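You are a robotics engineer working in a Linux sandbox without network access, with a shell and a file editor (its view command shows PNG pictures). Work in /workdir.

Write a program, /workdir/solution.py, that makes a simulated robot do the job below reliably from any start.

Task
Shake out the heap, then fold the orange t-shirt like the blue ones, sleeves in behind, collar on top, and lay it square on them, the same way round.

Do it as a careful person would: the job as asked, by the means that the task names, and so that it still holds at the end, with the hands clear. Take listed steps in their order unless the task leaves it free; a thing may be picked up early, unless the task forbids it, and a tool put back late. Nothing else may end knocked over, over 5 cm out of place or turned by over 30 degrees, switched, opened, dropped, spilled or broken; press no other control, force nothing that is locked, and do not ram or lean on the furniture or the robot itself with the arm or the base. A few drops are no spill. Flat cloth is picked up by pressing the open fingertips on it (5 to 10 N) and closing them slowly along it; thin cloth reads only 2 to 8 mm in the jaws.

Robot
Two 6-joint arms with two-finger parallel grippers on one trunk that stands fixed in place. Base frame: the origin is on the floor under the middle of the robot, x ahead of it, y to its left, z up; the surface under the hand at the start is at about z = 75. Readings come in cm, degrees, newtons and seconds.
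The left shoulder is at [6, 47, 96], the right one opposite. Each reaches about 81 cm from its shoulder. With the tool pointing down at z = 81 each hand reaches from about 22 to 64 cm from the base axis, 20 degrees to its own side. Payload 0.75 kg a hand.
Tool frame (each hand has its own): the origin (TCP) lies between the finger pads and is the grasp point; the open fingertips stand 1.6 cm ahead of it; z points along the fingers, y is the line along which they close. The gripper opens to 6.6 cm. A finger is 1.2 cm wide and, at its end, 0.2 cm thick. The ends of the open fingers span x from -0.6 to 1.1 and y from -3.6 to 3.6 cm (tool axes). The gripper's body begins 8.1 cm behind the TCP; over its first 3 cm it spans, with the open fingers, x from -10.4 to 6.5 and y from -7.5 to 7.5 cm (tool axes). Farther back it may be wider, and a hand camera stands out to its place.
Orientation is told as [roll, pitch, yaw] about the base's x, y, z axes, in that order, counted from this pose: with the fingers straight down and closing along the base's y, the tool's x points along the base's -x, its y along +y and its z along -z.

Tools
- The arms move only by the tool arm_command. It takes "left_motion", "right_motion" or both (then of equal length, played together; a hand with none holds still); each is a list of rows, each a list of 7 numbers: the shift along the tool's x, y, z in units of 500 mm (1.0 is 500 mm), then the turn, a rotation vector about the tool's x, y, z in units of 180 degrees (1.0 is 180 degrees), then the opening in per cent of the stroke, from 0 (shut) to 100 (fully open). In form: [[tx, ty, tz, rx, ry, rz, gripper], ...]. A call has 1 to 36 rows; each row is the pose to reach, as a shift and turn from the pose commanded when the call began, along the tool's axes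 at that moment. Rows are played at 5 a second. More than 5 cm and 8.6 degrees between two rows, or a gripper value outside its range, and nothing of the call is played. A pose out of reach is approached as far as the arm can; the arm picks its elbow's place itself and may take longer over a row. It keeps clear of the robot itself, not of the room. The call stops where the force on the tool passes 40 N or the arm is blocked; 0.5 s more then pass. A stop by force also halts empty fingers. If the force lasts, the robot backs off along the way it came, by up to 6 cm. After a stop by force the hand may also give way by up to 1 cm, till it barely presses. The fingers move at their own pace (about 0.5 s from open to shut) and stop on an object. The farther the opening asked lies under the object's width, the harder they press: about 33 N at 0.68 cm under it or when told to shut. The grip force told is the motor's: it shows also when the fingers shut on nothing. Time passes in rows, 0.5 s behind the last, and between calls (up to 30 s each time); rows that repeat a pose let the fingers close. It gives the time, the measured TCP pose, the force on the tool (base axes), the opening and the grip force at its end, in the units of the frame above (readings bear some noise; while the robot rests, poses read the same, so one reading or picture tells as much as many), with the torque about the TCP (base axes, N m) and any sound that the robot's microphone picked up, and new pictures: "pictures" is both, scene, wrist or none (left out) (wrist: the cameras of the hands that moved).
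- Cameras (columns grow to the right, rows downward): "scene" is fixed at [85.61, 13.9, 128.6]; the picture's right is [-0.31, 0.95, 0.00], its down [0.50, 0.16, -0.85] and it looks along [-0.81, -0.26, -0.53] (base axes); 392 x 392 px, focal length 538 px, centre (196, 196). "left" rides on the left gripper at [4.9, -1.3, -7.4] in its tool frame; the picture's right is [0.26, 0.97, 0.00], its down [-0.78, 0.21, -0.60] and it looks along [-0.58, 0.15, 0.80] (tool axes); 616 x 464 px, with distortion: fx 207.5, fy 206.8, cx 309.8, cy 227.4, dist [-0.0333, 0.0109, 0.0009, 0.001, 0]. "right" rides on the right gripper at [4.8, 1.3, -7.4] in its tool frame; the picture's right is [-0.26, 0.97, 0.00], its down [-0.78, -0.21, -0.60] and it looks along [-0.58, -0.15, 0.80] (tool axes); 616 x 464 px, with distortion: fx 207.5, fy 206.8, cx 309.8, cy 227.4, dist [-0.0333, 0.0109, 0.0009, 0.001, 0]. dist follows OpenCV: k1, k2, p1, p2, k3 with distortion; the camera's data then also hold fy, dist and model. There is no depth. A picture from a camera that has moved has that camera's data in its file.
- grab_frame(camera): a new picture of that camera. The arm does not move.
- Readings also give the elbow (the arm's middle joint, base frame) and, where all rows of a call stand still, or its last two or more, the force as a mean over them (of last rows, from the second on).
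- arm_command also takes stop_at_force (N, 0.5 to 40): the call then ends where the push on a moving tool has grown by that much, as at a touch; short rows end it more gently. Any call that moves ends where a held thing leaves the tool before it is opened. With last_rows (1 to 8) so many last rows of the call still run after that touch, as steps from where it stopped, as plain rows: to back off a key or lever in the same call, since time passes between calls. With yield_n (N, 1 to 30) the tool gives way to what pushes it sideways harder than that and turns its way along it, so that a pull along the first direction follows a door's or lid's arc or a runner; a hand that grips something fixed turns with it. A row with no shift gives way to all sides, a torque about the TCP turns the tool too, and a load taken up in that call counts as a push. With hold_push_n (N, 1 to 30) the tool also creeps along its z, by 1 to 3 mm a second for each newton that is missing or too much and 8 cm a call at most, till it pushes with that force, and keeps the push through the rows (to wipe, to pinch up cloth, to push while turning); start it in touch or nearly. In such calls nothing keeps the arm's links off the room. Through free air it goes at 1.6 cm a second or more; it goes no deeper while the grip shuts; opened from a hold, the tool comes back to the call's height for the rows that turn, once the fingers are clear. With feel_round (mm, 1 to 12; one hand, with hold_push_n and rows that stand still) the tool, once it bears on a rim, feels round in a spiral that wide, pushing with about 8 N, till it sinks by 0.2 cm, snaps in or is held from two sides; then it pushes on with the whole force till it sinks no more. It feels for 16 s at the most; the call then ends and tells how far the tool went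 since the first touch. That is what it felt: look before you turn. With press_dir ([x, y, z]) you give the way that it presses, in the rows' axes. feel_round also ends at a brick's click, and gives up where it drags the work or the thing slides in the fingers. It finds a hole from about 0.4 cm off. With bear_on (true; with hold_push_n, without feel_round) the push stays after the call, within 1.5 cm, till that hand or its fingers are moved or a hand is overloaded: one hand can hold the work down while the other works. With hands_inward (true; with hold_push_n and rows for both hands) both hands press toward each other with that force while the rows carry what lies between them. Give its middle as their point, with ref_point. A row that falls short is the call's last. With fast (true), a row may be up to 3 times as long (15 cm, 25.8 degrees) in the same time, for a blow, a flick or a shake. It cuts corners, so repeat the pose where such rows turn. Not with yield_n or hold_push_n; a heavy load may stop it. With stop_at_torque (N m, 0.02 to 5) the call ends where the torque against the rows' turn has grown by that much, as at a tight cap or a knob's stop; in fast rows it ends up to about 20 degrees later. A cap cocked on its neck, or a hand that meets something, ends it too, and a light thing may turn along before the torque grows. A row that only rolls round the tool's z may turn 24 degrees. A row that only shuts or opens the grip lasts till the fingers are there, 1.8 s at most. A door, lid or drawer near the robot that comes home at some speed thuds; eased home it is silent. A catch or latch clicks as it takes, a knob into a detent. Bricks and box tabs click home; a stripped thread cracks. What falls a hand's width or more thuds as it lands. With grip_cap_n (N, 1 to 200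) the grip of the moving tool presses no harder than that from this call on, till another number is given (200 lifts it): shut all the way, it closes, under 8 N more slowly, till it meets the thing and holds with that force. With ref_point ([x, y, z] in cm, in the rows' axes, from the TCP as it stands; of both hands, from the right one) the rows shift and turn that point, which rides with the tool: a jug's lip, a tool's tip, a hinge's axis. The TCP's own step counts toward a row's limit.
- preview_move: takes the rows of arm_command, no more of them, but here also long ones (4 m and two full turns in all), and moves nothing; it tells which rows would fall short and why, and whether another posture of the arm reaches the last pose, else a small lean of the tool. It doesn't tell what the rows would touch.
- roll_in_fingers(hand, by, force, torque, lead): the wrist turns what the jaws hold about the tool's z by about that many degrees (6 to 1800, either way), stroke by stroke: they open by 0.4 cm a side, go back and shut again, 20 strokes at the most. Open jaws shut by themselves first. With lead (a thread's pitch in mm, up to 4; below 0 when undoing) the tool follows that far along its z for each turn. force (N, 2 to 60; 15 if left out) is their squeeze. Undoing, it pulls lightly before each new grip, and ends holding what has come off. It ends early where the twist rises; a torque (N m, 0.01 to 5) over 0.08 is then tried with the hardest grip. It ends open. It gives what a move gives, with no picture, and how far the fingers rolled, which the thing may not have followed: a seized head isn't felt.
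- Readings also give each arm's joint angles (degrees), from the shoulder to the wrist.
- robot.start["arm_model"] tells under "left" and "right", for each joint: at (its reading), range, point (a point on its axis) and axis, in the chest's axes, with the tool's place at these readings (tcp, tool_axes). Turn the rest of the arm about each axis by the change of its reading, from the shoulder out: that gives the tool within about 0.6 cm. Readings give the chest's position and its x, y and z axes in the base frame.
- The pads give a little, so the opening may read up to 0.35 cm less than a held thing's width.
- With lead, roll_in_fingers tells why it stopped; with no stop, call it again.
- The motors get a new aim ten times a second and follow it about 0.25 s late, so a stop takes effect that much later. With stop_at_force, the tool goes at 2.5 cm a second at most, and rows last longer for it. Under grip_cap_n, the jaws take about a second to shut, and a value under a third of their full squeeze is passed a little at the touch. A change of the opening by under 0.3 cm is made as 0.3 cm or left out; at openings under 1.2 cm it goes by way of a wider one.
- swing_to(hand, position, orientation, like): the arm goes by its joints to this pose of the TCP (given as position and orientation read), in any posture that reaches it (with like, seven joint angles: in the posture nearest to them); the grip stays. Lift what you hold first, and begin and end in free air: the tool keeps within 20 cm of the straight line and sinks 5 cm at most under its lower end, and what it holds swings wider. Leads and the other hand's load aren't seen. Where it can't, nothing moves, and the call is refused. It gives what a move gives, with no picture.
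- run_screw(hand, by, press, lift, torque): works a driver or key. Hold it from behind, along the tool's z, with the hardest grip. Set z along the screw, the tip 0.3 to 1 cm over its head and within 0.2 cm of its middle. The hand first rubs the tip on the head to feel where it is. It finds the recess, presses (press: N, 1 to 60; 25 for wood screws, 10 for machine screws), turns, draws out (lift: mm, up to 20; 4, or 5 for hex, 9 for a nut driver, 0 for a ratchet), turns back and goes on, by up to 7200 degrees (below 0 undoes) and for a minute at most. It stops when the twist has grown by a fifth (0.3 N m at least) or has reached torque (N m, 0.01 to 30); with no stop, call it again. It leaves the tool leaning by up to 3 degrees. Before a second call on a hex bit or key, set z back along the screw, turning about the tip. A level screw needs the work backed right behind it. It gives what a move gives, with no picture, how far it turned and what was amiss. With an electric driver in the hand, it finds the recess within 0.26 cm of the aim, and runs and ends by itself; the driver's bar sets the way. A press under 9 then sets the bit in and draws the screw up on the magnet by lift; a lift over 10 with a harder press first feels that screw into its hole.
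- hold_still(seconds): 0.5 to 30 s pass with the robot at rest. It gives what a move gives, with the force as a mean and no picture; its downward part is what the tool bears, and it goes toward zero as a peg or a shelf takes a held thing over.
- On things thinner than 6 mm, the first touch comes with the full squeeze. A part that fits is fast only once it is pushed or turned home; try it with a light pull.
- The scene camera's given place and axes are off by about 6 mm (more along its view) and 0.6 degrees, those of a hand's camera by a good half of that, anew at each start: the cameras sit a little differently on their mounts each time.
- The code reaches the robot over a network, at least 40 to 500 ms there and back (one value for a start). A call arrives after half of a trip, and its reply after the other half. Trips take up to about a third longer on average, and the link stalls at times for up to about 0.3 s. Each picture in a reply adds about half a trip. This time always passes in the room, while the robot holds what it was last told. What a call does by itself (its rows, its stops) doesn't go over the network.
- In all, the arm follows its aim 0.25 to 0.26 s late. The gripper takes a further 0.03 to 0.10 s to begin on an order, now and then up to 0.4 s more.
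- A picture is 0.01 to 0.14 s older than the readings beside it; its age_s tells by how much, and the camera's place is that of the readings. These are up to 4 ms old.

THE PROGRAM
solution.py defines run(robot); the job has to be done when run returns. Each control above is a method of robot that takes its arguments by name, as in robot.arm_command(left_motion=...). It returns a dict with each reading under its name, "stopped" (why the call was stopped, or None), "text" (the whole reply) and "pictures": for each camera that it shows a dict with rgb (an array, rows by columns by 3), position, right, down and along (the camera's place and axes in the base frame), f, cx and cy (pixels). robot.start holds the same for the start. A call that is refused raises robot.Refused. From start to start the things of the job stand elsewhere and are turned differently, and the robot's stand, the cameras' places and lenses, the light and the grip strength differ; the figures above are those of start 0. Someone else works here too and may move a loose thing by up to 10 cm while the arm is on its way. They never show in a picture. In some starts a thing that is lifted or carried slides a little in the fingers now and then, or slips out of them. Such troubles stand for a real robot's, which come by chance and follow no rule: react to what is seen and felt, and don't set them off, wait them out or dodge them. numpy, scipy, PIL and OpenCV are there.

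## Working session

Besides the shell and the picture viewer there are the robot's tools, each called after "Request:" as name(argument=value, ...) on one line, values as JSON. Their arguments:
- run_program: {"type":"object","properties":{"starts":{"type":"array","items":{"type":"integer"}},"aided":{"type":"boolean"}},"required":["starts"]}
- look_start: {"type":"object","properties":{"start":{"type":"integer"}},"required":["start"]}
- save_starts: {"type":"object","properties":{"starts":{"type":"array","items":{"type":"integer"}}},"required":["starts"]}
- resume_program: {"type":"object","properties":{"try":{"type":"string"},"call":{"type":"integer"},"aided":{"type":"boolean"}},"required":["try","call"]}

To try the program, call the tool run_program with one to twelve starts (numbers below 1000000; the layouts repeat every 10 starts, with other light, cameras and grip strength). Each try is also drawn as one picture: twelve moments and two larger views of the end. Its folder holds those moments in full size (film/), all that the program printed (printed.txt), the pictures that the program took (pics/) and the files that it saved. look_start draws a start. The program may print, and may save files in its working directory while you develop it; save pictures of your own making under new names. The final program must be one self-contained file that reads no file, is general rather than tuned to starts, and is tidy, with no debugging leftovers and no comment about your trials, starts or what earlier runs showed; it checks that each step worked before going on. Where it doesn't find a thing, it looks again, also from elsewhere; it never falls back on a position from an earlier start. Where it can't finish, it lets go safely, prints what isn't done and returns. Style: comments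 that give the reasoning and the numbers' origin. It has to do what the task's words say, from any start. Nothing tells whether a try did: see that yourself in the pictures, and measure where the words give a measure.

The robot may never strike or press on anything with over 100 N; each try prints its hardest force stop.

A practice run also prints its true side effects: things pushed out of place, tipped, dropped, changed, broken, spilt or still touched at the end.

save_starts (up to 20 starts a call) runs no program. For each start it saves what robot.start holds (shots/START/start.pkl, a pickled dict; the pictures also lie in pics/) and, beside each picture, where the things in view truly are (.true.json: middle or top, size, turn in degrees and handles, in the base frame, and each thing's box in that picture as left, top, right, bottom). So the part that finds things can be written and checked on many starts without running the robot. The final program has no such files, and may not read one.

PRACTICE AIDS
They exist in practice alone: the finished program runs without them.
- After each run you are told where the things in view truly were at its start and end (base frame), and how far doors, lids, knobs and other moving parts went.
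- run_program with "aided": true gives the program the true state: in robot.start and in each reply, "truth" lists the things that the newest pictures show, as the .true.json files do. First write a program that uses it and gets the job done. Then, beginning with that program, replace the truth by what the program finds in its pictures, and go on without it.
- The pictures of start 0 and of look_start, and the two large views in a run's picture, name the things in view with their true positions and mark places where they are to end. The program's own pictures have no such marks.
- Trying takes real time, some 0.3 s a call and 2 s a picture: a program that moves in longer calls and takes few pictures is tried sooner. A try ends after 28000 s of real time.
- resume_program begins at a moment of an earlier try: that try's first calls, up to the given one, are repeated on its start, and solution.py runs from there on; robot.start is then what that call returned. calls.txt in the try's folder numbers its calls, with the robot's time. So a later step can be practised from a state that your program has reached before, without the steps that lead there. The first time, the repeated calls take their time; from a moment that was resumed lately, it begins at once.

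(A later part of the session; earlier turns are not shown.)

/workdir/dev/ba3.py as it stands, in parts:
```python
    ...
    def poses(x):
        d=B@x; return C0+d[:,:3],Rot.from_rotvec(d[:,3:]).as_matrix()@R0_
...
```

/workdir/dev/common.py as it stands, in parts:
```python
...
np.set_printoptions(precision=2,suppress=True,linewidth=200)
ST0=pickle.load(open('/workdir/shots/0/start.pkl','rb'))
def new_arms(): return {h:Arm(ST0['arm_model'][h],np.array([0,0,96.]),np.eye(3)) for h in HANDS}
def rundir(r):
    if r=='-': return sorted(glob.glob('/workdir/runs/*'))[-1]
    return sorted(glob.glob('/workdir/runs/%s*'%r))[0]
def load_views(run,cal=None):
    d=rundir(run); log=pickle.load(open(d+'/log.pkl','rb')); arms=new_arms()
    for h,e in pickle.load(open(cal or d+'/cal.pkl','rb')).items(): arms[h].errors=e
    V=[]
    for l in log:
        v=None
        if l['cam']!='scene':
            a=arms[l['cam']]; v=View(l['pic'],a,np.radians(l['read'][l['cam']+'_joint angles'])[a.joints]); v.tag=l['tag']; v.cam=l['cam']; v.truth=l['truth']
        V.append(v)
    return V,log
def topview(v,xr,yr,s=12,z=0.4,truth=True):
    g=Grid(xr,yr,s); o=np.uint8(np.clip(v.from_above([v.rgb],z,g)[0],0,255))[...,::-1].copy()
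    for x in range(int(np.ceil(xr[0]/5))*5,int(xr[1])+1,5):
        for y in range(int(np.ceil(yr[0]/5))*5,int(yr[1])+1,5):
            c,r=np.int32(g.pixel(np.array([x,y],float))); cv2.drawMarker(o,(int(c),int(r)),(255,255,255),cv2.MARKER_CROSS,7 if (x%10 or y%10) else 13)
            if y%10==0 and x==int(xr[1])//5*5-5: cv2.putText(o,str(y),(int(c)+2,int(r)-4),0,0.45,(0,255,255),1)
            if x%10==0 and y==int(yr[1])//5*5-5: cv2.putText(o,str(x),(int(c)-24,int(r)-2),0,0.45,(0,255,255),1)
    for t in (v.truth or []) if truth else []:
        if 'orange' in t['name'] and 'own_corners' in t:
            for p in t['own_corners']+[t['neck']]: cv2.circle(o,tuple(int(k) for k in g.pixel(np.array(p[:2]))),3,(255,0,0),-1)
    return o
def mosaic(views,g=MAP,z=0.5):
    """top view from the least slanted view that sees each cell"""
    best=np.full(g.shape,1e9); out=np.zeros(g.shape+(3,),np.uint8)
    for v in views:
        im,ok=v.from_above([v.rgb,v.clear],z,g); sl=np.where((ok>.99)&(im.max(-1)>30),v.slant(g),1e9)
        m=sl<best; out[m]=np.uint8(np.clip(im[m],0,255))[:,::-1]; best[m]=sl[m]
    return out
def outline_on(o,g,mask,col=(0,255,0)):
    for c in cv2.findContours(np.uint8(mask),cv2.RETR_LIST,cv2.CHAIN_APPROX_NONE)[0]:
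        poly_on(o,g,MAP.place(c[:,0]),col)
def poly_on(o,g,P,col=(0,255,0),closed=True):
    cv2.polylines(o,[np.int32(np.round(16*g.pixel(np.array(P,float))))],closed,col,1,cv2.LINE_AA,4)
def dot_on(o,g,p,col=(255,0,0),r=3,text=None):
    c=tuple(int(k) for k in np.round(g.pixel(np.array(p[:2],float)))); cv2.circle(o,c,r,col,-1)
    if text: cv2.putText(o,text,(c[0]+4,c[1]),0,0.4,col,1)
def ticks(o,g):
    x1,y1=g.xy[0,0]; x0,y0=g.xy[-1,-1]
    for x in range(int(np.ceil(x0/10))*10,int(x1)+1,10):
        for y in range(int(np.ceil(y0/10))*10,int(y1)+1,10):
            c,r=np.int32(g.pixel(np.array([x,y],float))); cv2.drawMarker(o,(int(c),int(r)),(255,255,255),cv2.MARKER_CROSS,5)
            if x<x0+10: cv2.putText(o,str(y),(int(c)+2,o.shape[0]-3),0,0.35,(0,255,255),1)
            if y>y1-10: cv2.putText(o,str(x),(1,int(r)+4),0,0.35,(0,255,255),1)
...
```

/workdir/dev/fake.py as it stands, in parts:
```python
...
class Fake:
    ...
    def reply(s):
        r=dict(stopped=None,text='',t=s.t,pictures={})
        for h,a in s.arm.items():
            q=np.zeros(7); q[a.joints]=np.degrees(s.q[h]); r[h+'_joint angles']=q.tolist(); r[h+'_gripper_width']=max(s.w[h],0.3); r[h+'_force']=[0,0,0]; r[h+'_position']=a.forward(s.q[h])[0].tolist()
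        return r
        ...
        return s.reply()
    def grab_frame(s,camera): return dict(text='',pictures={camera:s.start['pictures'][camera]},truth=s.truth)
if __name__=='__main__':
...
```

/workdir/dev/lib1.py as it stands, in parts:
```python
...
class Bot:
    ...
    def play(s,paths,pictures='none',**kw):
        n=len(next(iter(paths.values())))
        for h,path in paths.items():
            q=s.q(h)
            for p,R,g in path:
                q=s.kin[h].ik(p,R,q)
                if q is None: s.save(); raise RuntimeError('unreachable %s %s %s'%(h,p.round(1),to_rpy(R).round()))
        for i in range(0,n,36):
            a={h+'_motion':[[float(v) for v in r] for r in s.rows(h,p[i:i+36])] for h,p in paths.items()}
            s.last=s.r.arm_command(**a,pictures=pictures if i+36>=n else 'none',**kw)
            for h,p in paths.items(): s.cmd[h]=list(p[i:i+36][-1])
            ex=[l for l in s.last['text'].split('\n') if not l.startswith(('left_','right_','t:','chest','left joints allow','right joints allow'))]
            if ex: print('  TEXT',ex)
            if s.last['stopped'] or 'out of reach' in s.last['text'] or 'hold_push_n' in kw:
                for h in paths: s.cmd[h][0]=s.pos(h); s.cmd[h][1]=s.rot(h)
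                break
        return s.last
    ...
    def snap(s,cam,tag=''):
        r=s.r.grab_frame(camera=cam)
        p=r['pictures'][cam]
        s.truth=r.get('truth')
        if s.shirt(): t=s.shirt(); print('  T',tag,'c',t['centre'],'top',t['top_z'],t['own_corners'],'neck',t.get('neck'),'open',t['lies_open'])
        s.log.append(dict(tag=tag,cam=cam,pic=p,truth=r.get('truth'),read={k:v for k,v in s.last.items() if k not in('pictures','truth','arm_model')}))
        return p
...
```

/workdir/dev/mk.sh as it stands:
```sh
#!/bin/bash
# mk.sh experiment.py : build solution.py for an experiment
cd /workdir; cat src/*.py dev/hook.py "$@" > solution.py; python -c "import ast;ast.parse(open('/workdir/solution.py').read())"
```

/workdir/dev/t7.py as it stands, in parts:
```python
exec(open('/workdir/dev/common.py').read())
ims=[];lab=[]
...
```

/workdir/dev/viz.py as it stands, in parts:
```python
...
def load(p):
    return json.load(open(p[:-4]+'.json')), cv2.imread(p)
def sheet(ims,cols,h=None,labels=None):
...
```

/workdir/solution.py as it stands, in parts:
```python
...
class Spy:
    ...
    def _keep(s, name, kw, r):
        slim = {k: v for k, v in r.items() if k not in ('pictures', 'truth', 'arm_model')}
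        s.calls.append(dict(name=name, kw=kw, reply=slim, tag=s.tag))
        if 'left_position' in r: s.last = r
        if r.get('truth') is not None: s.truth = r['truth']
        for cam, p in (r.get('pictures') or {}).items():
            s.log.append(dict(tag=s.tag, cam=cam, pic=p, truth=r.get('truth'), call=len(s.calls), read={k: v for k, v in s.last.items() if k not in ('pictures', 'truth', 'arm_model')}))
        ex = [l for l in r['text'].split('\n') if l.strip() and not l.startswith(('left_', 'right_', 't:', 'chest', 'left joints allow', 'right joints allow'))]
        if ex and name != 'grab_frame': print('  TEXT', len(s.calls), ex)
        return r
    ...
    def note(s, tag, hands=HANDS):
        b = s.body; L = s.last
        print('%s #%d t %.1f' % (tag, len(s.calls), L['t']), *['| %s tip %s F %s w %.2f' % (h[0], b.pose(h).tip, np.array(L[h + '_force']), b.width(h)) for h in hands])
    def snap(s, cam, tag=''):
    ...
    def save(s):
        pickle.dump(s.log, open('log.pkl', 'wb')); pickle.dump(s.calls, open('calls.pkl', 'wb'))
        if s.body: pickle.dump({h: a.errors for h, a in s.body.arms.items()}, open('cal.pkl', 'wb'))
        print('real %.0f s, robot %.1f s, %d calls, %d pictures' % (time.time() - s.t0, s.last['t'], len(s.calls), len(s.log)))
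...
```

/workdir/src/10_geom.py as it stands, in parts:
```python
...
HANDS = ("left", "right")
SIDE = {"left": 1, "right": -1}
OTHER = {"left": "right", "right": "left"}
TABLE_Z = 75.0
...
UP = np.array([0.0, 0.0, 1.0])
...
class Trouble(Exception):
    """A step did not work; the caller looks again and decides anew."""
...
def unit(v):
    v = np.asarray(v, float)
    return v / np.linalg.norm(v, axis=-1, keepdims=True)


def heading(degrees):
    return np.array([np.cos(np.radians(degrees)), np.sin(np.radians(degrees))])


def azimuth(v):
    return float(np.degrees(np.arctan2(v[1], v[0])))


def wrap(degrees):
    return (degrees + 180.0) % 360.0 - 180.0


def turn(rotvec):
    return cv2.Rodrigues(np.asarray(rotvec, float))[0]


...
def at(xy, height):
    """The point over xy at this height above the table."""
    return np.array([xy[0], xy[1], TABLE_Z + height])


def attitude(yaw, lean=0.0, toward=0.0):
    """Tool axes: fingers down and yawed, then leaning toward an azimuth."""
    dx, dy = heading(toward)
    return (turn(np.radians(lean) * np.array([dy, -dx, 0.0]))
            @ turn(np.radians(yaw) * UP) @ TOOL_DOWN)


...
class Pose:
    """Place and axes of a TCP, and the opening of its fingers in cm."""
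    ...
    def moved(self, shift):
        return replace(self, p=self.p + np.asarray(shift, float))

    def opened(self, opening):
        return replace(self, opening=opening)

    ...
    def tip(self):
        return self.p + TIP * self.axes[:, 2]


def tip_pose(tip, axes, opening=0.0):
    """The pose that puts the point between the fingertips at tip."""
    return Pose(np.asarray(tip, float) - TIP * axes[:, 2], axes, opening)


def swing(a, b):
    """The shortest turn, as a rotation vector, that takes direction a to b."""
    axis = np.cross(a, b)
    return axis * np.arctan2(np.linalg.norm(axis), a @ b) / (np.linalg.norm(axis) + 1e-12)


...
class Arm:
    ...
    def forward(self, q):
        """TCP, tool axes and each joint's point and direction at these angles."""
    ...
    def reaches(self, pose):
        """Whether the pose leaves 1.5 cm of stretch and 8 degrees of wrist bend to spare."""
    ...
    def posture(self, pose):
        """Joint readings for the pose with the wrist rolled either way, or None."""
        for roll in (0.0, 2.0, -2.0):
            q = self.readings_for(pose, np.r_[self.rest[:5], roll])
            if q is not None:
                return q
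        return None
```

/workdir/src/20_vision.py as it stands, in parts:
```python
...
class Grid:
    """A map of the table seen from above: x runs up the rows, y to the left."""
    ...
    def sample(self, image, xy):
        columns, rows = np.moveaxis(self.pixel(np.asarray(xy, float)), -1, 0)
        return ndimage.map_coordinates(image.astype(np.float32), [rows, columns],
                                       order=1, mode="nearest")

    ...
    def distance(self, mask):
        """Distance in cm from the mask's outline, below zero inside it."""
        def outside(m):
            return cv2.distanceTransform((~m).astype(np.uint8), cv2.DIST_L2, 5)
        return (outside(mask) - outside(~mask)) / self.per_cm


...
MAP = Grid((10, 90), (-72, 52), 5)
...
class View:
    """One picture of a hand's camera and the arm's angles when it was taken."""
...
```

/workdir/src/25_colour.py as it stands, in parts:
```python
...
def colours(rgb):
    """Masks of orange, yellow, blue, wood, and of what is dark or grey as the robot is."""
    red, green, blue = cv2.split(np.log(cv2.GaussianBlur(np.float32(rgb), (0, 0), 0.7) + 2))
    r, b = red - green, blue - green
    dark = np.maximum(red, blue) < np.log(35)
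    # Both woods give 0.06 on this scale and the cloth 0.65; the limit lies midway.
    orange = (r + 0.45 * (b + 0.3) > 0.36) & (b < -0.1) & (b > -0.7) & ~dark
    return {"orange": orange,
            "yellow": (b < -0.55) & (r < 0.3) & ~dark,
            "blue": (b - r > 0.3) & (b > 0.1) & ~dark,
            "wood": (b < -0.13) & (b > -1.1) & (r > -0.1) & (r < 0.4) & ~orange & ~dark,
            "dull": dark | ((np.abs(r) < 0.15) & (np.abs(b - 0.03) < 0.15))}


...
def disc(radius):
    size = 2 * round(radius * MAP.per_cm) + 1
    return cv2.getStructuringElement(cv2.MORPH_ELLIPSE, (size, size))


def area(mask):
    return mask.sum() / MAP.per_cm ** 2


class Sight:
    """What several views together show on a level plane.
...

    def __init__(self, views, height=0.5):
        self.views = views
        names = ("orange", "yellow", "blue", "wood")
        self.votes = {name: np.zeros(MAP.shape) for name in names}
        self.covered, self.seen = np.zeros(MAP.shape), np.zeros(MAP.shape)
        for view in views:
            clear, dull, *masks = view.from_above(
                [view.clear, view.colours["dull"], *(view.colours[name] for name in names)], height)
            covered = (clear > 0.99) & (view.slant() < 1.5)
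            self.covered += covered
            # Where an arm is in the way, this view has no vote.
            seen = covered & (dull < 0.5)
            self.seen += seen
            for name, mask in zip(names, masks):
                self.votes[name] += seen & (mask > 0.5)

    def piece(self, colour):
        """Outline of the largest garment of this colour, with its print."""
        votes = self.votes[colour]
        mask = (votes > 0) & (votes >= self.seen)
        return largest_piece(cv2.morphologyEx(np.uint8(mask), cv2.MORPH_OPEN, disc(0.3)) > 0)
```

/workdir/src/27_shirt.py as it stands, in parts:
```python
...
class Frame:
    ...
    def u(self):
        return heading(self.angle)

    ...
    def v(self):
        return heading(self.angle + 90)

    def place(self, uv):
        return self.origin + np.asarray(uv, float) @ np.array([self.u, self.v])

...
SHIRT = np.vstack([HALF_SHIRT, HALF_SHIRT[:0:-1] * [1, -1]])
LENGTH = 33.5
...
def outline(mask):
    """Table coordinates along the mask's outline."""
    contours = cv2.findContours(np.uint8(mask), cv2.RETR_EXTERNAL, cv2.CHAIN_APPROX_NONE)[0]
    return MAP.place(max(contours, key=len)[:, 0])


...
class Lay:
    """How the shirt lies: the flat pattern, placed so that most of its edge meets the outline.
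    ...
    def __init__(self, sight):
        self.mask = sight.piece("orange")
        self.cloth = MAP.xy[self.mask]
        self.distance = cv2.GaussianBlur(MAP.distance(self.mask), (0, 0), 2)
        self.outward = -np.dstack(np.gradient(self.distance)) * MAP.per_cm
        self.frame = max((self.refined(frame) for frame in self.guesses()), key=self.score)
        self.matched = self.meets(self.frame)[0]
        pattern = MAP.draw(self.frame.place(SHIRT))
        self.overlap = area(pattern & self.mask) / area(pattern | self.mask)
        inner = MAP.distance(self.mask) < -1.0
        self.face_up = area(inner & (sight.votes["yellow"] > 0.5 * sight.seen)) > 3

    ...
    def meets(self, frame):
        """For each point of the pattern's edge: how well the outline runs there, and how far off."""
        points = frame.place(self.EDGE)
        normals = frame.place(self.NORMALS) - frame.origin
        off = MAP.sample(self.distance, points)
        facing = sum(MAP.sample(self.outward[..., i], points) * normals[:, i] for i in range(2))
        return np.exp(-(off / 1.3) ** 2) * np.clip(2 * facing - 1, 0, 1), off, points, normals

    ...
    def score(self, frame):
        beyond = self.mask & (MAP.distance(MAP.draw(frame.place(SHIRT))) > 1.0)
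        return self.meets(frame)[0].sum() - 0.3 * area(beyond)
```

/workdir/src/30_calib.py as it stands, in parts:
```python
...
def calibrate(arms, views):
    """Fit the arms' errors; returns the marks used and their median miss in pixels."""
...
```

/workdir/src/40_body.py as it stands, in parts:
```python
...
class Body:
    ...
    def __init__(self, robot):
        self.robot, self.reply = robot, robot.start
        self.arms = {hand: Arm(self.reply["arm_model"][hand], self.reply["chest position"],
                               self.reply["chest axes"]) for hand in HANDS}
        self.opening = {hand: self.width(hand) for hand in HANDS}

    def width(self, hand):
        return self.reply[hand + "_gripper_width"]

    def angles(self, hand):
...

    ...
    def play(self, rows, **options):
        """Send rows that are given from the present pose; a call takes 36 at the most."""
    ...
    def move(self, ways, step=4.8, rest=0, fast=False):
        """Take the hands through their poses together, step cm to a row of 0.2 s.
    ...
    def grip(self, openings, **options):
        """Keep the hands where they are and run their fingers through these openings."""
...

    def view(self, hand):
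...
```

View /workdir/pics/a.png

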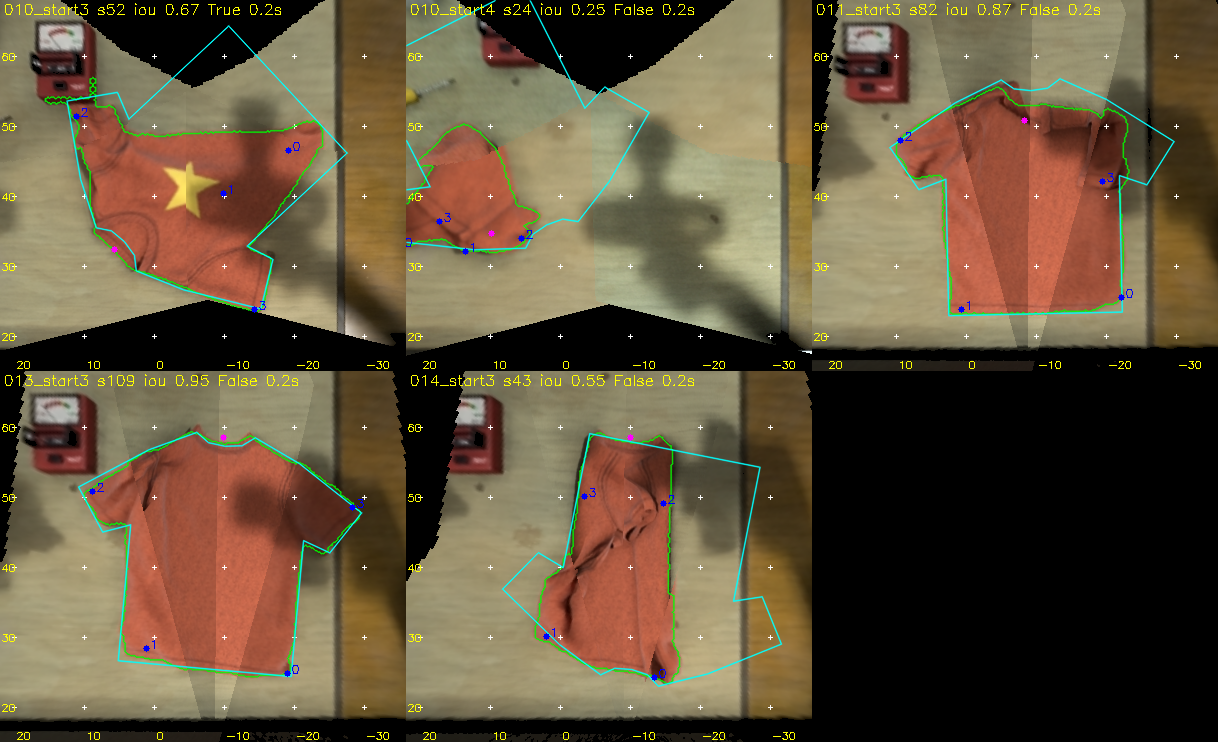

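```bash
cd /workdir && python - <<'E'
p='/workdir/src/25_colour.py'; s=open(p).read()
s=s.replace('''    orange = (r + 0.45 * (b + 0.3) > 0.36) & (b < -0.1) & (b > -0.7) & ~dark
''','''    warm = (r + 0.45 * (b + 0.3) > 0.36) & (b > -0.7) & ~dark
    # The blurred rim of a red thing on wood would pass for orange.
    red_thing = cv2.erode(np.uint8(warm & (b > -0.1)), np.ones((3, 3)))
    orange = warm & (b < -0.1) & (cv2.dilate(red_thing, np.ones((9, 9))) == 0)
''')
s=s.replace('''(r < 0.4) & ~orange & ~dark''','''(r < 0.4) & ~warm & ~dark''')
open(p,'w').write(s)
E
cat > src/45_hands.py <<'E'


# ---------------------------------------------------------------- hands on cloth

# Corners of the gripper's rails, camera and motor housing, from the fingertips.
BULK = np.array([[x, sign * y, -9.7] for x, y in ((3.5, 7.5), (-3.5, 7.5), (6.5, 3), (-10.4, 3))
                 for sign in (1, -1)])
STAND_X = 17.8   # the robot's own stand ends at x = 17.3, level with the gripper's body
EMPTY = 0.1      # shut on nothing the jaws read 0.0, on two layers 0.2


def bulk(pose):
    return pose.tip + BULK @ pose.axes.T


def yaw_of(axes):
    """The yaw of a tool attitude, whichever way it leans."""
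    return azimuth(-(turn(swing(axes[:, 2], -UP)) @ axes)[:, 0])


@dataclass(frozen=True)
class Bite:
    """A pinch across an edge: one finger depth cm inside it, the other outside."""
    edge: np.ndarray
    inward: float
    depth: float = 2.2
    opening: float = 3.4


class Hands(Body):
    """Looking at cloth, and picking it up and putting it down."""

    @staticmethod
    def mirrored(hand, x, y, z, yaw, lean, toward):
        """A pose given for the right hand, or its mirror image for the left."""
        m = -SIDE[hand]
        return Pose(np.array([x, m * y, z], float), attitude(m * yaw, lean, m * toward))

    def parked(self, hand):
        return self.mirrored(hand, 30, -36, 108, 30, 10, 30)

    def alone(self, ways):
        """These ways, and for a hand that has none, one that takes it aside."""
        legs = len(next(iter(ways.values())))
        return {hand: ways.get(hand, [self.parked(hand)] * legs) for hand in HANDS}

    def overlook(self, hand, xy, yaw, distance=35, least=12):
        """A pose that points at a place from above, leaning no more than reach needs."""
        arm = self.arms[hand]
        toward = azimuth(xy - arm.shoulder[:2])
        for lean in range(least, 80, 3):
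            axes = attitude(yaw, lean, toward)
            pose = tip_pose(at(xy, 0) - distance * axes[:, 2], axes)
            if arm.reaches(pose):
                break
        return pose

    def views_from(self, poses):
        self.move({hand: [pose] for hand, pose in poses.items()}, rest=1)
        return [self.view(hand) for hand in poses]

    def survey(self, centre, size=1.0):
        """Four views round a place. The fingers leave each camera a strip 25 cm deep."""
        views = []
        for spots in ({"left": ((10, 6), -15), "right": ((-10, -6), 15)},
                      {"left": ((0, 13), -105), "right": ((0, -13), 105)}):
            views += self.views_from({hand: self.overlook(hand, centre + size * np.array(shift), yaw)
                                      for hand, (shift, yaw) in spots.items()})
        return views

    def fits(self, hand, pose, partner=None):
        """Whether a hand can work at this pose, clear of table, stand and partner hand."""
        arm = self.arms[hand]
        if not (arm.reaches(pose) and arm.reaches(pose.moved(4 * UP))):
            return False
        if bulk(pose)[:, 2].min() < TABLE_Z + 4:
            return False
        if partner is not None:
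            gap = partner - pose.tip[:2]
            if ((bulk(pose)[:, :2] - pose.tip[:2]) @ unit(gap)).max() > np.linalg.norm(gap) / 2 - 1.2:
                return False
        q = arm.posture(pose)
        return q is not None and bulk(Pose(*arm.forward(q)[:2]))[:, 0].min() > STAND_X

    def stance(self, hand, bite, partner=None, height=0.0, slack=45):
        """The open hand's pose for a bite, and the way that its outer finger closes.

        It leans only about the closing line, so that both fingertips touch.
        """
        ahead = azimuth(bite.edge - self.arms[hand].shoulder[:2] if partner is None
                        else partner - bite.edge)
        options = [(abs(off) + 0.5 * abs(lean) + 0.15 * abs(wrap(bite.inward + off + side - ahead)),
                    bite.inward + off, side, lean)
                   for off in range(-slack, slack + 1, 15) for side in (90, -90)
                   for lean in range(-25, 36, 5)]
        for _, inward, side, lean in sorted(options):
            middle = bite.edge + heading(inward) * (bite.depth - bite.opening / 2)
            pose = tip_pose(at(middle, height), attitude(inward + side, lean, inward + side), bite.opening)
            if self.fits(hand, pose, partner):
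                return pose, heading(inward)
        raise Trouble(f"the {hand} hand cannot pinch at {np.round(bite.edge)}")

    def pinch(self, stances, clearance=4.0):
        """Press the open fingertips down, shut them along the cloth and lift it a little."""
        self.move({hand: [pose.moved((clearance + 4) * UP), pose.moved(clearance * UP)]
                   for hand, (pose, _) in stances.items()})
        self.move({hand: [pose.moved(UP)] for hand, (pose, _) in stances.items()}, step=2.5)
        # Told 5 N, the soft joints give 7 to 10.
        self.grip({hand: [pose.opening] * 4 for hand, (pose, _) in stances.items()}, hold_push_n=5)
        # The outer finger goes 70 % of the way, so that it gathers the very edge.
        rows, held = {}, {}
        for hand, (pose, inward) in stances.items():
            p, axes = self.arms[hand].forward(self.angles(hand))[:2]
            shift = np.r_[0.2 * pose.opening * inward, 0]
            parts = np.minimum(np.arange(1, 8) / 6, 1)
            rows[hand] = [(p + part * shift, axes, (1 - part) * pose.opening) for part in parts]
            held[hand] = pose.moved(shift).opened(0.0)
        self.play(rows)
        self.move({hand: [pose.moved(3 * UP)] for hand, pose in held.items()})
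        self.check_hold(held)
        return held

    def check_hold(self, hands):
        for hand in hands:
            if self.width(hand) < EMPTY:
                raise Trouble(f"the {hand} hand has no cloth")

    def carry(self, ways, **options):
        self.move(ways, **options)
        self.check_hold(ways)

    def shake(self, hands):
        """Two sharp dips of 8 cm, which let folds that cling fall open."""
        self.carry({hand: [self.pose(hand).moved(-8 * dip * UP) for dip in (1, 1, 0, 0) * 2]
                    for hand in hands}, step=14, fast=True, rest=2)

    def let_go(self, aways, opening=3.0):
        """Open, stroke the pinched edge down the way it should fall, and rise."""
        self.grip({hand: [opening] for hand in aways})
        self.move({hand: [self.pose(hand).moved(np.r_[away, rise]) for rise in (1.5, 8)]
                   for hand, away in aways.items()}, step=3)
E
cat > src/50_job.py <<'E'


# ---------------------------------------------------------------- the job

# Right-hand poses (x, y, z, yaw, lean, toward) that work every joint and
# together see the whole table.
LOOKOUTS = [(30, -20, 108, 0, 0, 0), (40, -15, 100, 45, 10, 45), (36, -18, 100, 90, 30, 90),
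            (45, -20, 100, 185, 10, 45), (38, -40, 100, 0, 0, 0), (30, -25, 112, 30, 15, 30)]


def end_bite(mask, point):
    """A bite on the outline at this point, closing toward the cloth next to it."""
    cloth = MAP.xy[mask]
    near = cloth[np.linalg.norm(cloth - point, axis=1) < 5]
    return Bite(point, azimuth(near.mean(0) - point), 2.6, 3.8)


class Job:
    def __init__(self, robot):
        self.hands = Hands(robot)
        self.bench = None    # middle of the place where the shirt is folded
        self.shirt = None    # where the shirt was last seen
        self.pile = None
        self.tried = 0

    # ------------------------------------------------------------ looking round

    def look_round(self):
        """Calibrate the arms, find shirt and pile, and choose the place to fold."""
        hands, views = self.hands, []
        for hand in HANDS:
            for lookout in LOOKOUTS:
                hands.move(hands.alone({hand: [hands.mirrored(hand, *lookout)]}), rest=1)
                views.append(hands.view(hand))
        marks, miss = calibrate(list(hands.arms.values()), views)
        if marks < 100 or miss > 1.5:
            raise Trouble("the arms could not be calibrated")
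        sight = Sight(views, 1.0)
        shirt, pile = sight.piece("orange"), sight.piece("blue")
        if min(area(shirt), area(pile)) < 50:
            raise Trouble("the shirt or the pile is not to be seen")
        self.shirt, self.pile = MAP.xy[shirt].mean(0), MAP.xy[pile].mean(0)
        self.choose_bench(sight, shirt)

    def choose_bench(self, sight, shirt):
        """The place nearest the robot's middle where the flat shirt has 3 cm of room."""
        bare = (sight.votes["wood"] > 0.5 * sight.seen) & (sight.seen > 0.3 * sight.covered)
        free = np.uint8(bare | (MAP.distance(shirt) < 2.5))
        room = MAP.distance(cv2.morphologyEx(free, cv2.MORPH_CLOSE, disc(0.8)) == 0)
        edge = Lay.EDGE + [LENGTH / 2, 0]
        edge = np.vstack([edge, -edge])

        def cost(centre):
            cramped = np.maximum(3 - MAP.sample(room, centre + edge), 0)
            return cramped.sum() + 0.3 * abs(centre[0] - 43) + 0.1 * abs(centre[1] + 2)

        # Nearer than x = 41, the shirt's near end could not be pinched.
        self.bench = min((np.array([x, y], float) for x in range(41, 47) for y in range(-13, 9)), key=cost)

    def look(self, centre=None, size=1.0):
        sight = Sight(self.hands.survey(self.shirt if centre is None else centre, size))
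        mask = sight.piece("orange")
        if area(mask) < 50:
            raise Trouble("the shirt is not to be seen")
        self.shirt = MAP.xy[mask].mean(0)
        return sight

    # ------------------------------------------------------------ shaking out

    def pick_from_heap(self, mask):
        """Pinch an end that sticks out of the heap; another one at each new attempt."""
        points = outline(mask)[::3]
        around = MAP.sample(cv2.filter2D(np.float32(mask), -1, disc(7) / disc(7).sum()), points)
        order = np.argsort(around + 0.004 * points[:, 0])
        ends = []
        for point in points[order]:
            if all(np.linalg.norm(point - end) > 8 for end in ends):
                ends.append(point)
        ends = np.roll(ends[:3], -self.tried, 0)
        self.tried += 1
        for end in ends:
            for hand in sorted(HANDS, key=lambda h: -SIDE[h] * (end - self.shirt)[1]):
                try:
                    stance = self.hands.stance(hand, end_bite(mask, end))
                except Trouble:
                    continue
                self.hands.move(self.hands.alone({hand: [stance[0].moved(14 * UP)]}))
                return hand, self.hands.pinch({hand: stance}, clearance=6)[hand]
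        raise Trouble("no end of the heap is within reach")

    def aloft(self, hand, dx, dy, height, lean, yaw=None):
        """A holding pose over the bench; dy counts toward the hand's own side."""
        inward = -90 * SIDE[hand]
        return tip_pose(at(self.bench + [dx, SIDE[hand] * dy], height),
                        attitude(inward if yaw is None else yaw, lean, inward))

    def trail(self, hand, held):
        """Shake the shirt by one point and lay its lowest end out toward the other hand."""
        hands, other = self.hands, OTHER[hand]
        # It hangs up to 42 cm long.
        hands.carry({hand: [held.moved(15 * UP), self.aloft(hand, -6, 0, 47, 45)]})
        hands.shake([hand])
        hands.carry({hand: [self.aloft(hand, -6, *row) for row in
                            ((-11, 45, 55), (-10, 39, 50), (19, 17, 30))]}, step=3.5, rest=1)
        spot = self.bench + [-6, SIDE[other] * 12]
        views = [hands.views_from({other: hands.overlook(other, spot + shift, SIDE[hand] * yaw, 28)})[0]
                 for shift, yaw in (((0, 0), 105), ((4, 0), 15))]
        mask = Sight(views).piece("orange")
        if area(mask) < 20:
            raise Trouble("the trailing end is not to be seen")
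        points = outline(mask)
        length = np.linalg.norm(points - hands.pose(hand).tip[:2], axis=1)
        return end_bite(mask, points[length.argmax()]), length.max()

    def shake_out(self, mask):
        """Open the heap: the lowest point of a hanging cloth is always one of its ends.

        Held by two opposite ends, a hem corner and a sleeve, the shirt hangs
        folded once along that line, and laid down it shows both shoulders.
        """
        hands = self.hands
        hand, held = self.pick_from_heap(mask)
        for _ in range(3):
            bite, length = self.trail(hand, held)
            other = OTHER[hand]
            if length > 24:
                break
            # A short trail means that the first point was no end: change over to the new one.
            hands.carry({hand: [self.aloft(hand, -6, 21, 8, 30)]})
            hands.let_go({hand: [0, 0]})
            hands.move(hands.alone({other: [hands.pose(other)]}))
            hand, held = other, hands.pinch({other: hands.stance(other, bite)})[other]
        else:
            raise Trouble("the shirt does not hang long")
        held = hands.pinch({other: hands.stance(other, bite)})[other]
        hands.carry({other: [held.moved(12 * UP)]})
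        # The ends are 41 cm apart, less the two pinches.
        hands.carry({h: [self.aloft(h, -2, 17.5, 33, 45)] for h in HANDS})
        hands.shake(HANDS)
        hands.carry({h: [self.aloft(h, dx, 17.5, height, 30) for dx, height in
                         ((12, 29), (11, 23), (-12, 3))] for h in HANDS}, step=4, rest=1)
        hands.let_go({h: [0, 2 * SIDE[h]] for h in HANDS}, 4.0)
        self.shirt = self.bench + [-2, 0]

    def hang_and_lay(self, lay, u, v, outward):
        """Lift the shirt by two points of its top or bottom edge, shake it and lay it face down.

        outward is 1 for the shoulders and -1 for the hem.
        """
        hands = self.hands
        edges = sorted((lay.edge_at((u, side * v), (outward, 0)) for side in (1, -1)), key=lambda p: -p[1])
        edges = dict(zip(HANDS, edges))
        inward = lay.frame.angle + 90 + 90 * outward
        stances = {h: hands.stance(h, Bite(edges[h], inward, 2.1, 3.2), edges[OTHER[h]], slack=30)
                   for h in HANDS}
        held = hands.pinch(stances)
        line = held["left"].tip - held["right"].tip
        half = np.linalg.norm(line) / 2
        yaws = {h: yaw_of(held[h].axes) + 90 - azimuth(line) for h in HANDS}
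        # Drawn on the way its held edge points, it keeps its side up; drawn back, it turns over.
        way = np.sign(outward * lay.frame.u @ heading(azimuth(line) - 90)) * (-1 if lay.face_up else 1)
        drop = (LENGTH + u if outward > 0 else -u) - 1.5

        def both(rows, lean):
            return {h: [self.aloft(h, dx, half, height, lean, yaws[h]) for dx, height in rows] for h in HANDS}

        hands.carry({h: [held[h].moved(10 * UP)] for h in HANDS})
        hands.carry(both([(-5, drop + 9)], 45), rest=2)
        hands.shake(HANDS)
        # The low edge touches down just short of its place and is drawn 3 cm, which smooths it.
        path = [(-3, drop + 6), (-2.5, drop), (0.4 * drop, 0.48 * drop), (drop - 5, 4), (drop - 2, 2)]
        hands.carry(both([(way * (along - LENGTH / 2), height) for along, height in path], 30),
                    step=4, rest=1)
        hands.let_go({h: [2 * way, SIDE[h]] for h in HANDS}, 4.0)
        self.shirt = self.bench

    def spread(self):
        """Bring the shirt to lie flat and face down on the bench."""
        for _ in range(10):
            lay = Lay(self.look())
            across = abs(lay.frame.u[0])
            if lay.flat and not lay.face_up and across > 0.95 and lay.near(self.bench):
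                return lay
            if across > 0.5 and lay.shows_shoulders:
                self.hang_and_lay(lay, -2.5, 9.5, 1)
            elif across > 0.5 and lay.shows_hem:
                self.hang_and_lay(lay, -LENGTH, 10.5, -1)
            else:
                self.shake_out(lay.mask)
        raise Trouble("the shirt does not come to lie flat")
E
python - <<'E'
p='/workdir/src/27_shirt.py'; s=open(p).read()
s=s.replace('''        self.matched = self.meets(self.frame)[0]
''','''        self.matched, self.off = self.meets(self.frame)[:2]
''')
s+='''
    def edge_at(self, uv, outward):
        """The place where the outline crosses the line through uv in this direction."""
        steps = np.arange(-4, 4, 0.1)
        line = self.frame.place(uv + steps[:, None] * unit(outward))
        inside = np.flatnonzero(MAP.sample(self.distance, line) < 0)
        if not len(inside):
            raise Trouble("the shirt's edge is not where its pattern has it")
        return line[inside[-1]]

    def shows(self, u, v):
        """Whether the outline follows the pattern round both (u, v) and (u, -v)."""
        near = [np.linalg.norm(self.EDGE - (u, side * v), axis=1) < 2.5 for side in (1, -1)]
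        return (self.score(self.frame) > 38 and self.overlap > 0.5
                and all(np.abs(self.off[part]).mean() < 1.6 for part in near))

    @property
    def shows_shoulders(self):
        return self.shows(-2.5, 9.5)

    @property
    def shows_hem(self):
        return self.shows(-LENGTH, 10.5)

    @property
    def flat(self):
        return self.overlap > 0.9 and np.abs(self.off).max() < 2.8

    def near(self, centre):
        return np.linalg.norm(self.frame.place((-LENGTH / 2, 0)) - centre) < 4.5
'''
open(p,'w').write(s)
E
cat > dev/hook.py <<'E'


# ======== development hooks (never part of the final file) ========
import pickle, time, os, sys, traceback
np.set_printoptions(precision=1, suppress=True, linewidth=200)
class Spy:
    def __init__(s, robot):
        s.r = robot; s.Refused = robot.Refused; s.log = []; s.calls = []; s.tag = ''; s.truth = robot.start.get('truth')
        s.start = dict(robot.start); s.resumed = 'arm_model' not in robot.start; s.t0 = time.time()
        s.last = s.start; s.body = None; s.lines = []; s.dbg = []; s.base = 0; s.job = None
        if s.resumed:
            s.start['arm_model'] = pickle.load(open('/workdir/shots/0/start.pkl', 'rb'))['arm_model']
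            s.start['chest position'] = [0, 0.01, 96.]; s.start['chest axes'] = np.eye(3).tolist()
    def say(s, *a): s.lines.append('#%d t%.0f ' % (s.base + len(s.calls), s.last['t']) + ' '.join(str(x) for x in a))
    def _keep(s, name, kw, r):
        slim = {k: v for k, v in r.items() if k not in ('pictures', 'truth', 'arm_model')}
        s.calls.append(dict(name=name, kw=kw, reply=slim, tag=s.tag))
        if 'left_position' in r: s.last = r
        if r.get('truth') is not None: s.truth = r['truth']
        for cam, p in (r.get('pictures') or {}).items():
            p = dict(p); p['rgb'] = cv2.imencode('.jpg', p['rgb'], [cv2.IMWRITE_JPEG_QUALITY, 97, cv2.IMWRITE_JPEG_SAMPLING_FACTOR, cv2.IMWRITE_JPEG_SAMPLING_FACTOR_444])[1]
            s.log.append(dict(tag=s.tag, cam=cam, pic=p, truth=r.get('truth'), call=s.base + len(s.calls), read={k: v for k, v in s.last.items() if k not in ('pictures', 'truth', 'arm_model')}))
        ex = [l for l in r['text'].split('\n') if l.strip() and not l.startswith(('left_', 'right_', 't:', 'chest', 'left joints allow', 'right joints allow'))]
        if ex and name != 'grab_frame': s.say('TEXT', str(ex)[:300])
        return r
    def __getattr__(s, name):
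        f = getattr(s.r, name)
        return lambda **kw: s._keep(name, kw, f(**kw))
    def shirt(s):
        for t in s.truth or []:
            if 'orange' in t.get('name', ''): return t
    def note(s, tag, hands=HANDS):
        b = s.body; L = s.last
        s.say(tag, *['| %s tip %s F %s w %.2f' % (h[0], b.pose(h).tip, np.array(L[h + '_force']), b.width(h)) for h in hands])
    def scene(s, tag):
        s.tag = tag; im = s.grab_frame(camera='scene')['pictures']['scene']['rgb']
        s.dbg.append(dict(tag='scene ' + tag, call=s.base + len(s.calls), im=im[..., ::-1].copy()))
    def shot(s, hand, tag):
        s.tag = tag; im = s.body.view(hand).rgb
        s.dbg.append(dict(tag=hand + ' ' + tag, call=s.base + len(s.calls), im=im[:300, 130:490, ::-1].copy()))
    def mark(s, **k):
        for d in s.dbg[::-1]:
            if 'views' in d: d.setdefault('marks', []).append(k); return
    def save(s):
        pickle.dump(s.log, open('log.pkl', 'wb')); pickle.dump(s.calls, open('calls.pkl', 'wb')); pickle.dump(s.dbg, open('dbg.pkl', 'wb'))
        pickle.dump({h: a.errors for h, a in s.body.arms.items()}, open('cal.pkl', 'wb'))
        pickle.dump({k: v for k, v in vars(s.job).items() if isinstance(v, (np.ndarray, int, float, bool))}, open('job.pkl', 'wb'))
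        open('log.txt', 'w').write('\n'.join(s.lines) + '\n')
        print('real %.0f s, robot %.0f s, %d calls, %d pictures' % (time.time() - s.t0, s.last['t'], len(s.calls), len(s.log)))
def wrap_method(cls, name, before=None, after=None):
    f = getattr(cls, name)
    def g(self, *a, **k):
        if before: before(self, *a, **k)
        try: r = f(self, *a, **k)
        except Trouble as e:
            if not getattr(e, 'told', 0): e.told = 1; SPY.say('TROUBLE in', name, e)
            raise
        if after: after(self, r, *a, **k)
        return r
    setattr(cls, name, g)
def instrument(s):
    wrap_method(Body, 'view', after=lambda b, v, h: setattr(v, 'index', len(s.log) - 1))
    def sight(self, r, views, height=0.5):
        s.dbg.append(dict(tag=s.tag, call=s.base + len(s.calls), views=[v.index for v in views], height=height, truth=s.shirt()))
    wrap_method(Sight, '__init__', after=sight)
    def lay(self, r, sight):
        s.mark(poly=self.frame.place(SHIRT), text='s%.0f o%.2f m%.1f%s' % (self.score(self.frame), self.overlap, np.abs(self.off).max(), ' UP' * int(self.face_up)))
        s.say('lay at', self.frame.origin, 'angle %.0f score %.0f overlap %.2f worst %.1f up %d sh %d hem %d' % (self.frame.angle, self.score(self.frame), self.overlap, np.abs(self.off).max(), self.face_up, self.shows_shoulders, self.shows_hem), 'open', (s.shirt() or {}).get('lies_open'))
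    wrap_method(Lay, '__init__', after=lay)
    def pinch(self, stances, **k):
        for h, (p, d) in stances.items():
            s.mark(line=[p.tip[:2] - d * p.opening / 2, p.tip[:2] + d * p.opening / 2])
            s.say('pinch', h, p.tip, 'yaw %.0f lean %.0f' % (yaw_of(p.axes), np.degrees(np.arccos(-p.axes[2, 2]))))
    wrap_method(Hands, 'pinch', before=pinch, after=lambda self, r, st, **k: s.note('pinched', st))
    wrap_method(Hands, 'let_go', before=lambda self, aw, *a, **k: s.note('let go', aw))
    for n in [n for n in vars(Job) if not n.startswith('_') and callable(getattr(Job, n)) and n not in QUIET]:
        def before(self, *a, n=n, **k): s.tag = n; s.say('>', n)
        wrap_method(Job, n, before=before)
    wrap_method(Job, 'trail', after=lambda self, r, *a: s.say('trail length %.1f' % r[1], s.shirt() and s.shirt()['own_corners']))
    wrap_method(Job, 'choose_bench', after=lambda self, r, *a: s.say('bench', self.bench, 'pile', self.pile))
QUIET = ('aloft', 'look')
RESUME = None
def run(robot):
    global SPY
    s = SPY = Spy(robot); job = s.job = Job(s); b = s.body = job.hands
    instrument(s)
    if s.resumed:
        d, s.base = RESUME
        for h, e in pickle.load(open('/workdir/runs/%s/cal.pkl' % d, 'rb')).items(): b.arms[h].errors = e
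        vars(job).update(pickle.load(open('/workdir/runs/%s/job.pkl' % d, 'rb')))
        for h in HANDS:
            if b.width(h) < 1.0: b.opening[h] = 0.0
    try: experiment(s, job)
    except Exception as e:
        s.say('FAILED', traceback.format_exc()[-700:] if not isinstance(e, Trouble) else e); print('FAILED', repr(e)[:100])
    finally: s.save()
E
cat > dev/y1.py <<'E'
def experiment(s,job):
    job.look_round()
    job.spread()
    print('flat')
E
python - <<'E'
p='/workdir/dev/common.py'; s=open(p).read()
s=s.replace('''        v=None
''','''        v=None
        if l['pic']['rgb'].ndim<3: l['pic']['rgb']=cv2.imdecode(l['pic']['rgb'],1)
''')
open(p,'w').write(s)
E
cat > dev/dbg.py <<'E'
# dbg.py runprefix "selector(list of entries)" cols px/cm [window]  -> pics/a.png ; one group of pictures for each start
exec(open('/workdir/dev/common.py').read())
def render(d,e,log,arms,s,win):
    if 'im' in e:
        H=int(win[0]*2*s); return cv2.resize(e['im'],(int(H*e['im'].shape[1]/e['im'].shape[0]),H),interpolation=cv2.INTER_AREA)[:,:int(win[1]*2*s)]
    V=[]
    for i in e['views']:
        l=log[i]; pic=dict(l['pic']); pic['rgb']=cv2.imdecode(pic['rgb'],1); a=arms[l['cam']]
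        V.append(View(pic,a,np.radians(l['read'][l['cam']+'_joint angles'])[a.joints]))
    S=Sight(V,e['height']); m=S.piece('orange' if e['height']!=4 else 'blue')
    c=(MAP.xy[m].min(0)+MAP.xy[m].max(0))/2 if m.any() else np.array([42.,-5])
    g=Grid((c[0]-win[0],c[0]+win[0]),(c[1]-win[1],c[1]+win[1]),s); o=mosaic(V[-1:] if ONE else V,g,e['height']); ticks(o,g); outline_on(o,g,m)
    t=e['truth']; row=28
    if t and 'own_corners' in t:
        for k,p in enumerate(t['own_corners']): dot_on(o,g,p,r=2,text=str(k))
        dot_on(o,g,t['neck'],(255,0,255),2)
    for k in e.get('marks',[]):
        if 'poly' in k: poly_on(o,g,k['poly'],(255,255,0))
        if 'line' in k: poly_on(o,g,k['line'],(255,255,255),False); [dot_on(o,g,p,(255,255,255),2) for p in k['line']]
        if 'text' in k: cv2.putText(o,k['text'],(3,row),0,0.42,(255,255,255),1); row+=13
    return o
ONE=os.environ.get('ONE')
ims=[];lab=[]; s=float(sys.argv[4]); win=eval(sys.argv[5]) if len(sys.argv)>5 else (22,25)
for pre in sys.argv[1].split(','):
  for d in sorted(glob.glob('/workdir/runs/%s*'%pre),key=lambda d:(d.split('_start')[0],int(d.split('start')[-1]))):
    if not os.path.exists(d+'/dbg.pkl'): continue
    D=pickle.load(open(d+'/dbg.pkl','rb')); log=pickle.load(open(d+'/log.pkl','rb')); arms=new_arms()
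    for h,e in pickle.load(open(d+'/cal.pkl','rb')).items(): arms[h].errors=e
    T=lambda *tags:[e for e in D if any(t in e['tag'] for t in tags)]
    for e in eval(sys.argv[2]):
        ims.append(render(d,e,log,arms,s,win)); lab.append('%s #%d %s'%(d.split('start')[-1],e['call'],e['tag']))
cv2.imwrite('/workdir/pics/a.png',sheet(ims,int(sys.argv[3]),labels=lab)); print(len(ims))
E
cat > dev/t8.py <<'E'
# offline check of bench choice, heap pick and move planning on the 022 data
exec(open('/workdir/dev/common.py').read())
from fake import Fake
ims=[]
for s in range(10,20):
    V,log=load_views('022_start%d'%s)
    job=Job(Fake(globals(),s-10)); S=Sight(V[:12],1.0); sh=S.piece('orange'); job.shirt=MAP.xy[sh].mean(0); job.choose_bench(S,sh)
    g=Grid((12,75),(-62,35),3.2); o=mosaic(V[:12],g); ticks(o,g); outline_on(o,g,S.piece('blue'))
    poly_on(o,g,job.bench+SHIRT+[LENGTH/2,0],(255,255,0)); ims.append(o)
    job.hands.view=lambda h:V[12]
    m=Sight(V[12:16]).piece('orange')
    hand,held=job.pick_from_heap(m); dot_on(o,g,held.tip)
    try:
        job.hands.move({hand:[job.aloft(hand,-6,0,47,45)]}); job.hands.move({hand:[job.aloft(hand,-6,*r) for r in ((-11,45,55),(-10,39,50),(19,17,30))]})
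        job.hands.move({h:[job.aloft(h,dx,17.5,z,30) for dx,z in ((12,29),(11,23),(-12,3))] for h in HANDS})
        for way in (1,-1): job.hands.move({h:[job.aloft(h,way*(a-16.7),9.5,z,30) for a,z in ((-3,36),(-2.5,30),(27.5,2))] for h in HANDS})
    except Trouble as e: print(e)
    print(s,job.bench,hand,held.tip,yaw_of(held.axes))
cv2.imwrite('/workdir/pics/a.png',sheet(ims,5,labels=range(10,20)))
E
python dev/t8.py
```

```text
10 [44. -2.] right [ 36.09 -16.72  75.  ] 117.9394229324898
11 [43. -2.] right [33.04 -8.99 75.  ] 98.44367895107945
12 [43. -1.] right [34.07 -6.88 75.  ] 119.5715670350413
13 [ 43. -13.] right [27.15 -9.35 75.  ] -5.966102283172177
14 [ 43. -13.] right [ 28.08 -16.63  75.  ] -36.97964606401243
15 [ 43. -13.] right [ 23.67 -17.76  75.  ] -10.540319422952068
16 [43. -1.] right [38.25 -2.13 75.  ] 84.92473824120665
17 [ 42. -11.] right [27.66 -7.32 75.  ] 93.17136585261808
18 [44. -2.] right [42.44  0.65 75.  ] 99.735201805914
19 [ 41. -13.] right [ 28.92 -24.64  75.  ] -20.89725500050676
```

View /workdir/pics/a.png

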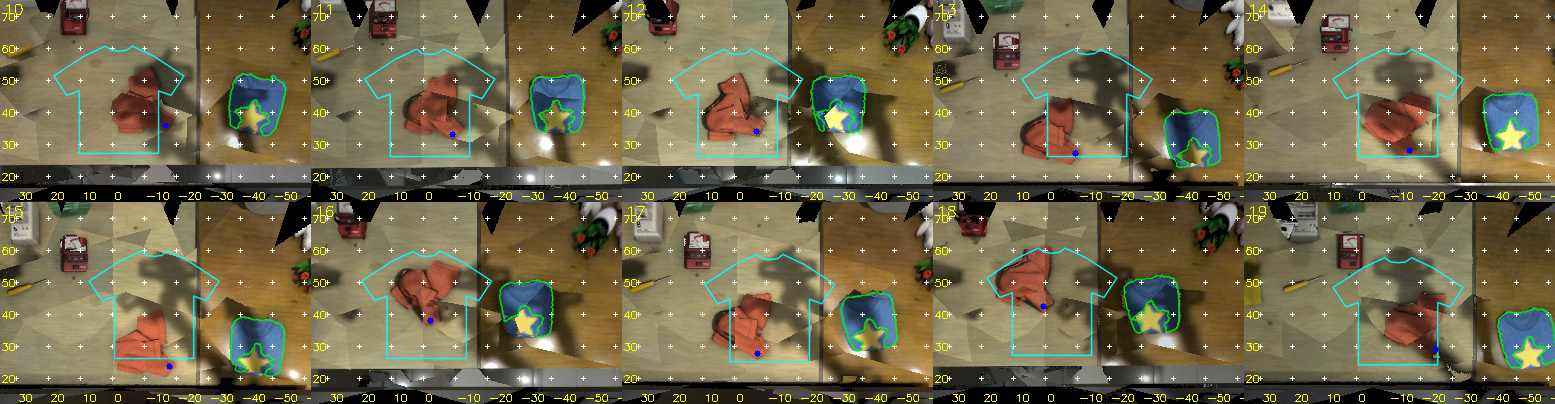

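```bash
cd /workdir && cat > dev/t9.py <<'E'
exec(open('/workdir/dev/common.py').read())
ims=[]
for s in (10,12,13,14,15,17,18,19):
    V,log=load_views('022_start%d'%s)
    sight=Sight(V[:12],1.0); shirt=sight.piece('orange')
    bare = (sight.votes["wood"] > 0.5 * sight.seen) & (sight.seen > 0.3 * sight.covered)
    free = np.uint8(bare | (MAP.distance(shirt) < 2.5))
    free2=cv2.morphologyEx(free, cv2.MORPH_CLOSE, disc(0.8))
    g=Grid((12,75),(-62,35),4); o=mosaic(V[:12],g); ticks(o,g); outline_on(o,g,free2); ims.append(o)
cv2.imwrite('/workdir/pics/a.png',sheet(ims,4))
E
python dev/t9.py
```

```text
(no output)
```

View /workdir/pics/a.png

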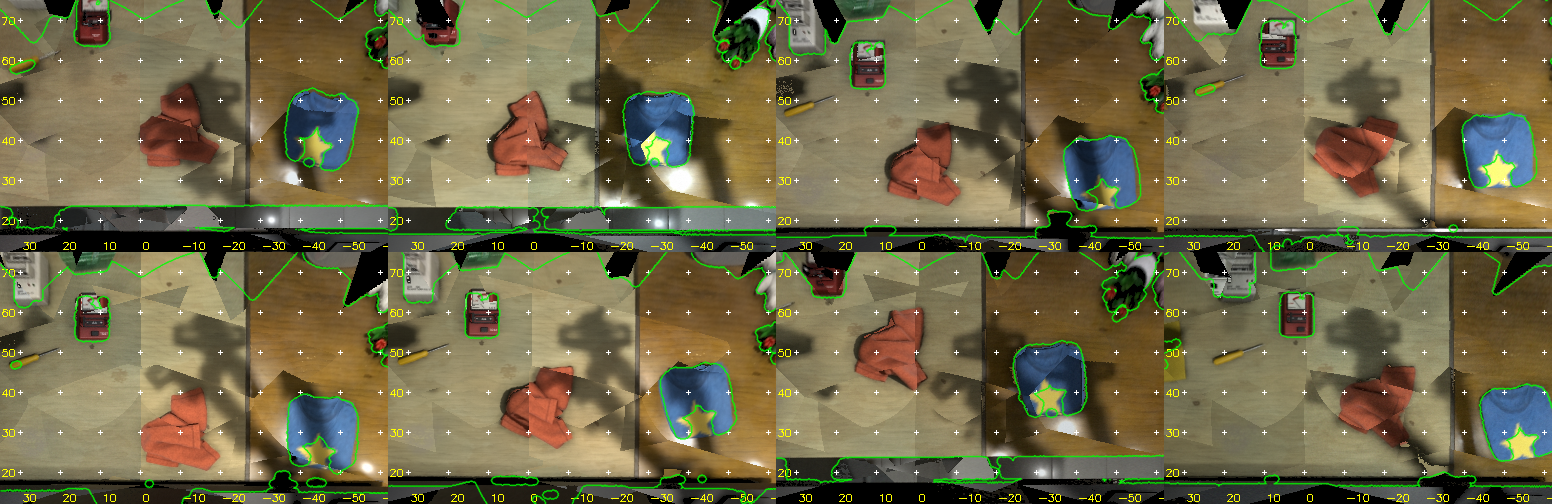

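```bash
cd /workdir && python - <<'E'
p='/workdir/src/50_job.py'; s=open(p).read()
s=s.replace('''            cramped = np.maximum(3 - MAP.sample(room, centre + edge), 0)
            return cramped.sum() + 0.3 * abs(centre[0] - 43) + 0.1 * abs(centre[1] + 2)
''','''            cramped = np.maximum(2.5 - MAP.sample(room, centre + edge), 0)
            return (cramped ** 2).sum() + 0.5 * abs(centre[0] - 43) + 0.03 * (centre[1] + 1) ** 2
''').replace("has 3 cm of room","has room")
open(p,'w').write(s)
E
python dev/t8.py | cut -c1-20 | tr '\n' ' '; dev/mk.sh dev/y1.py
```

```text
10 [43. -1.] right [ 11 [43. -1.] right [ 12 [43. -1.] right [ 13 [41. -8.] right [ 14 [ 43. -12.] right 15 [41. -9.] right [ 16 [43. -1.] right [ 17 [41. -8.] right [ 18 [43. -1.] right [ 19 [ 41. -13.] right 
```

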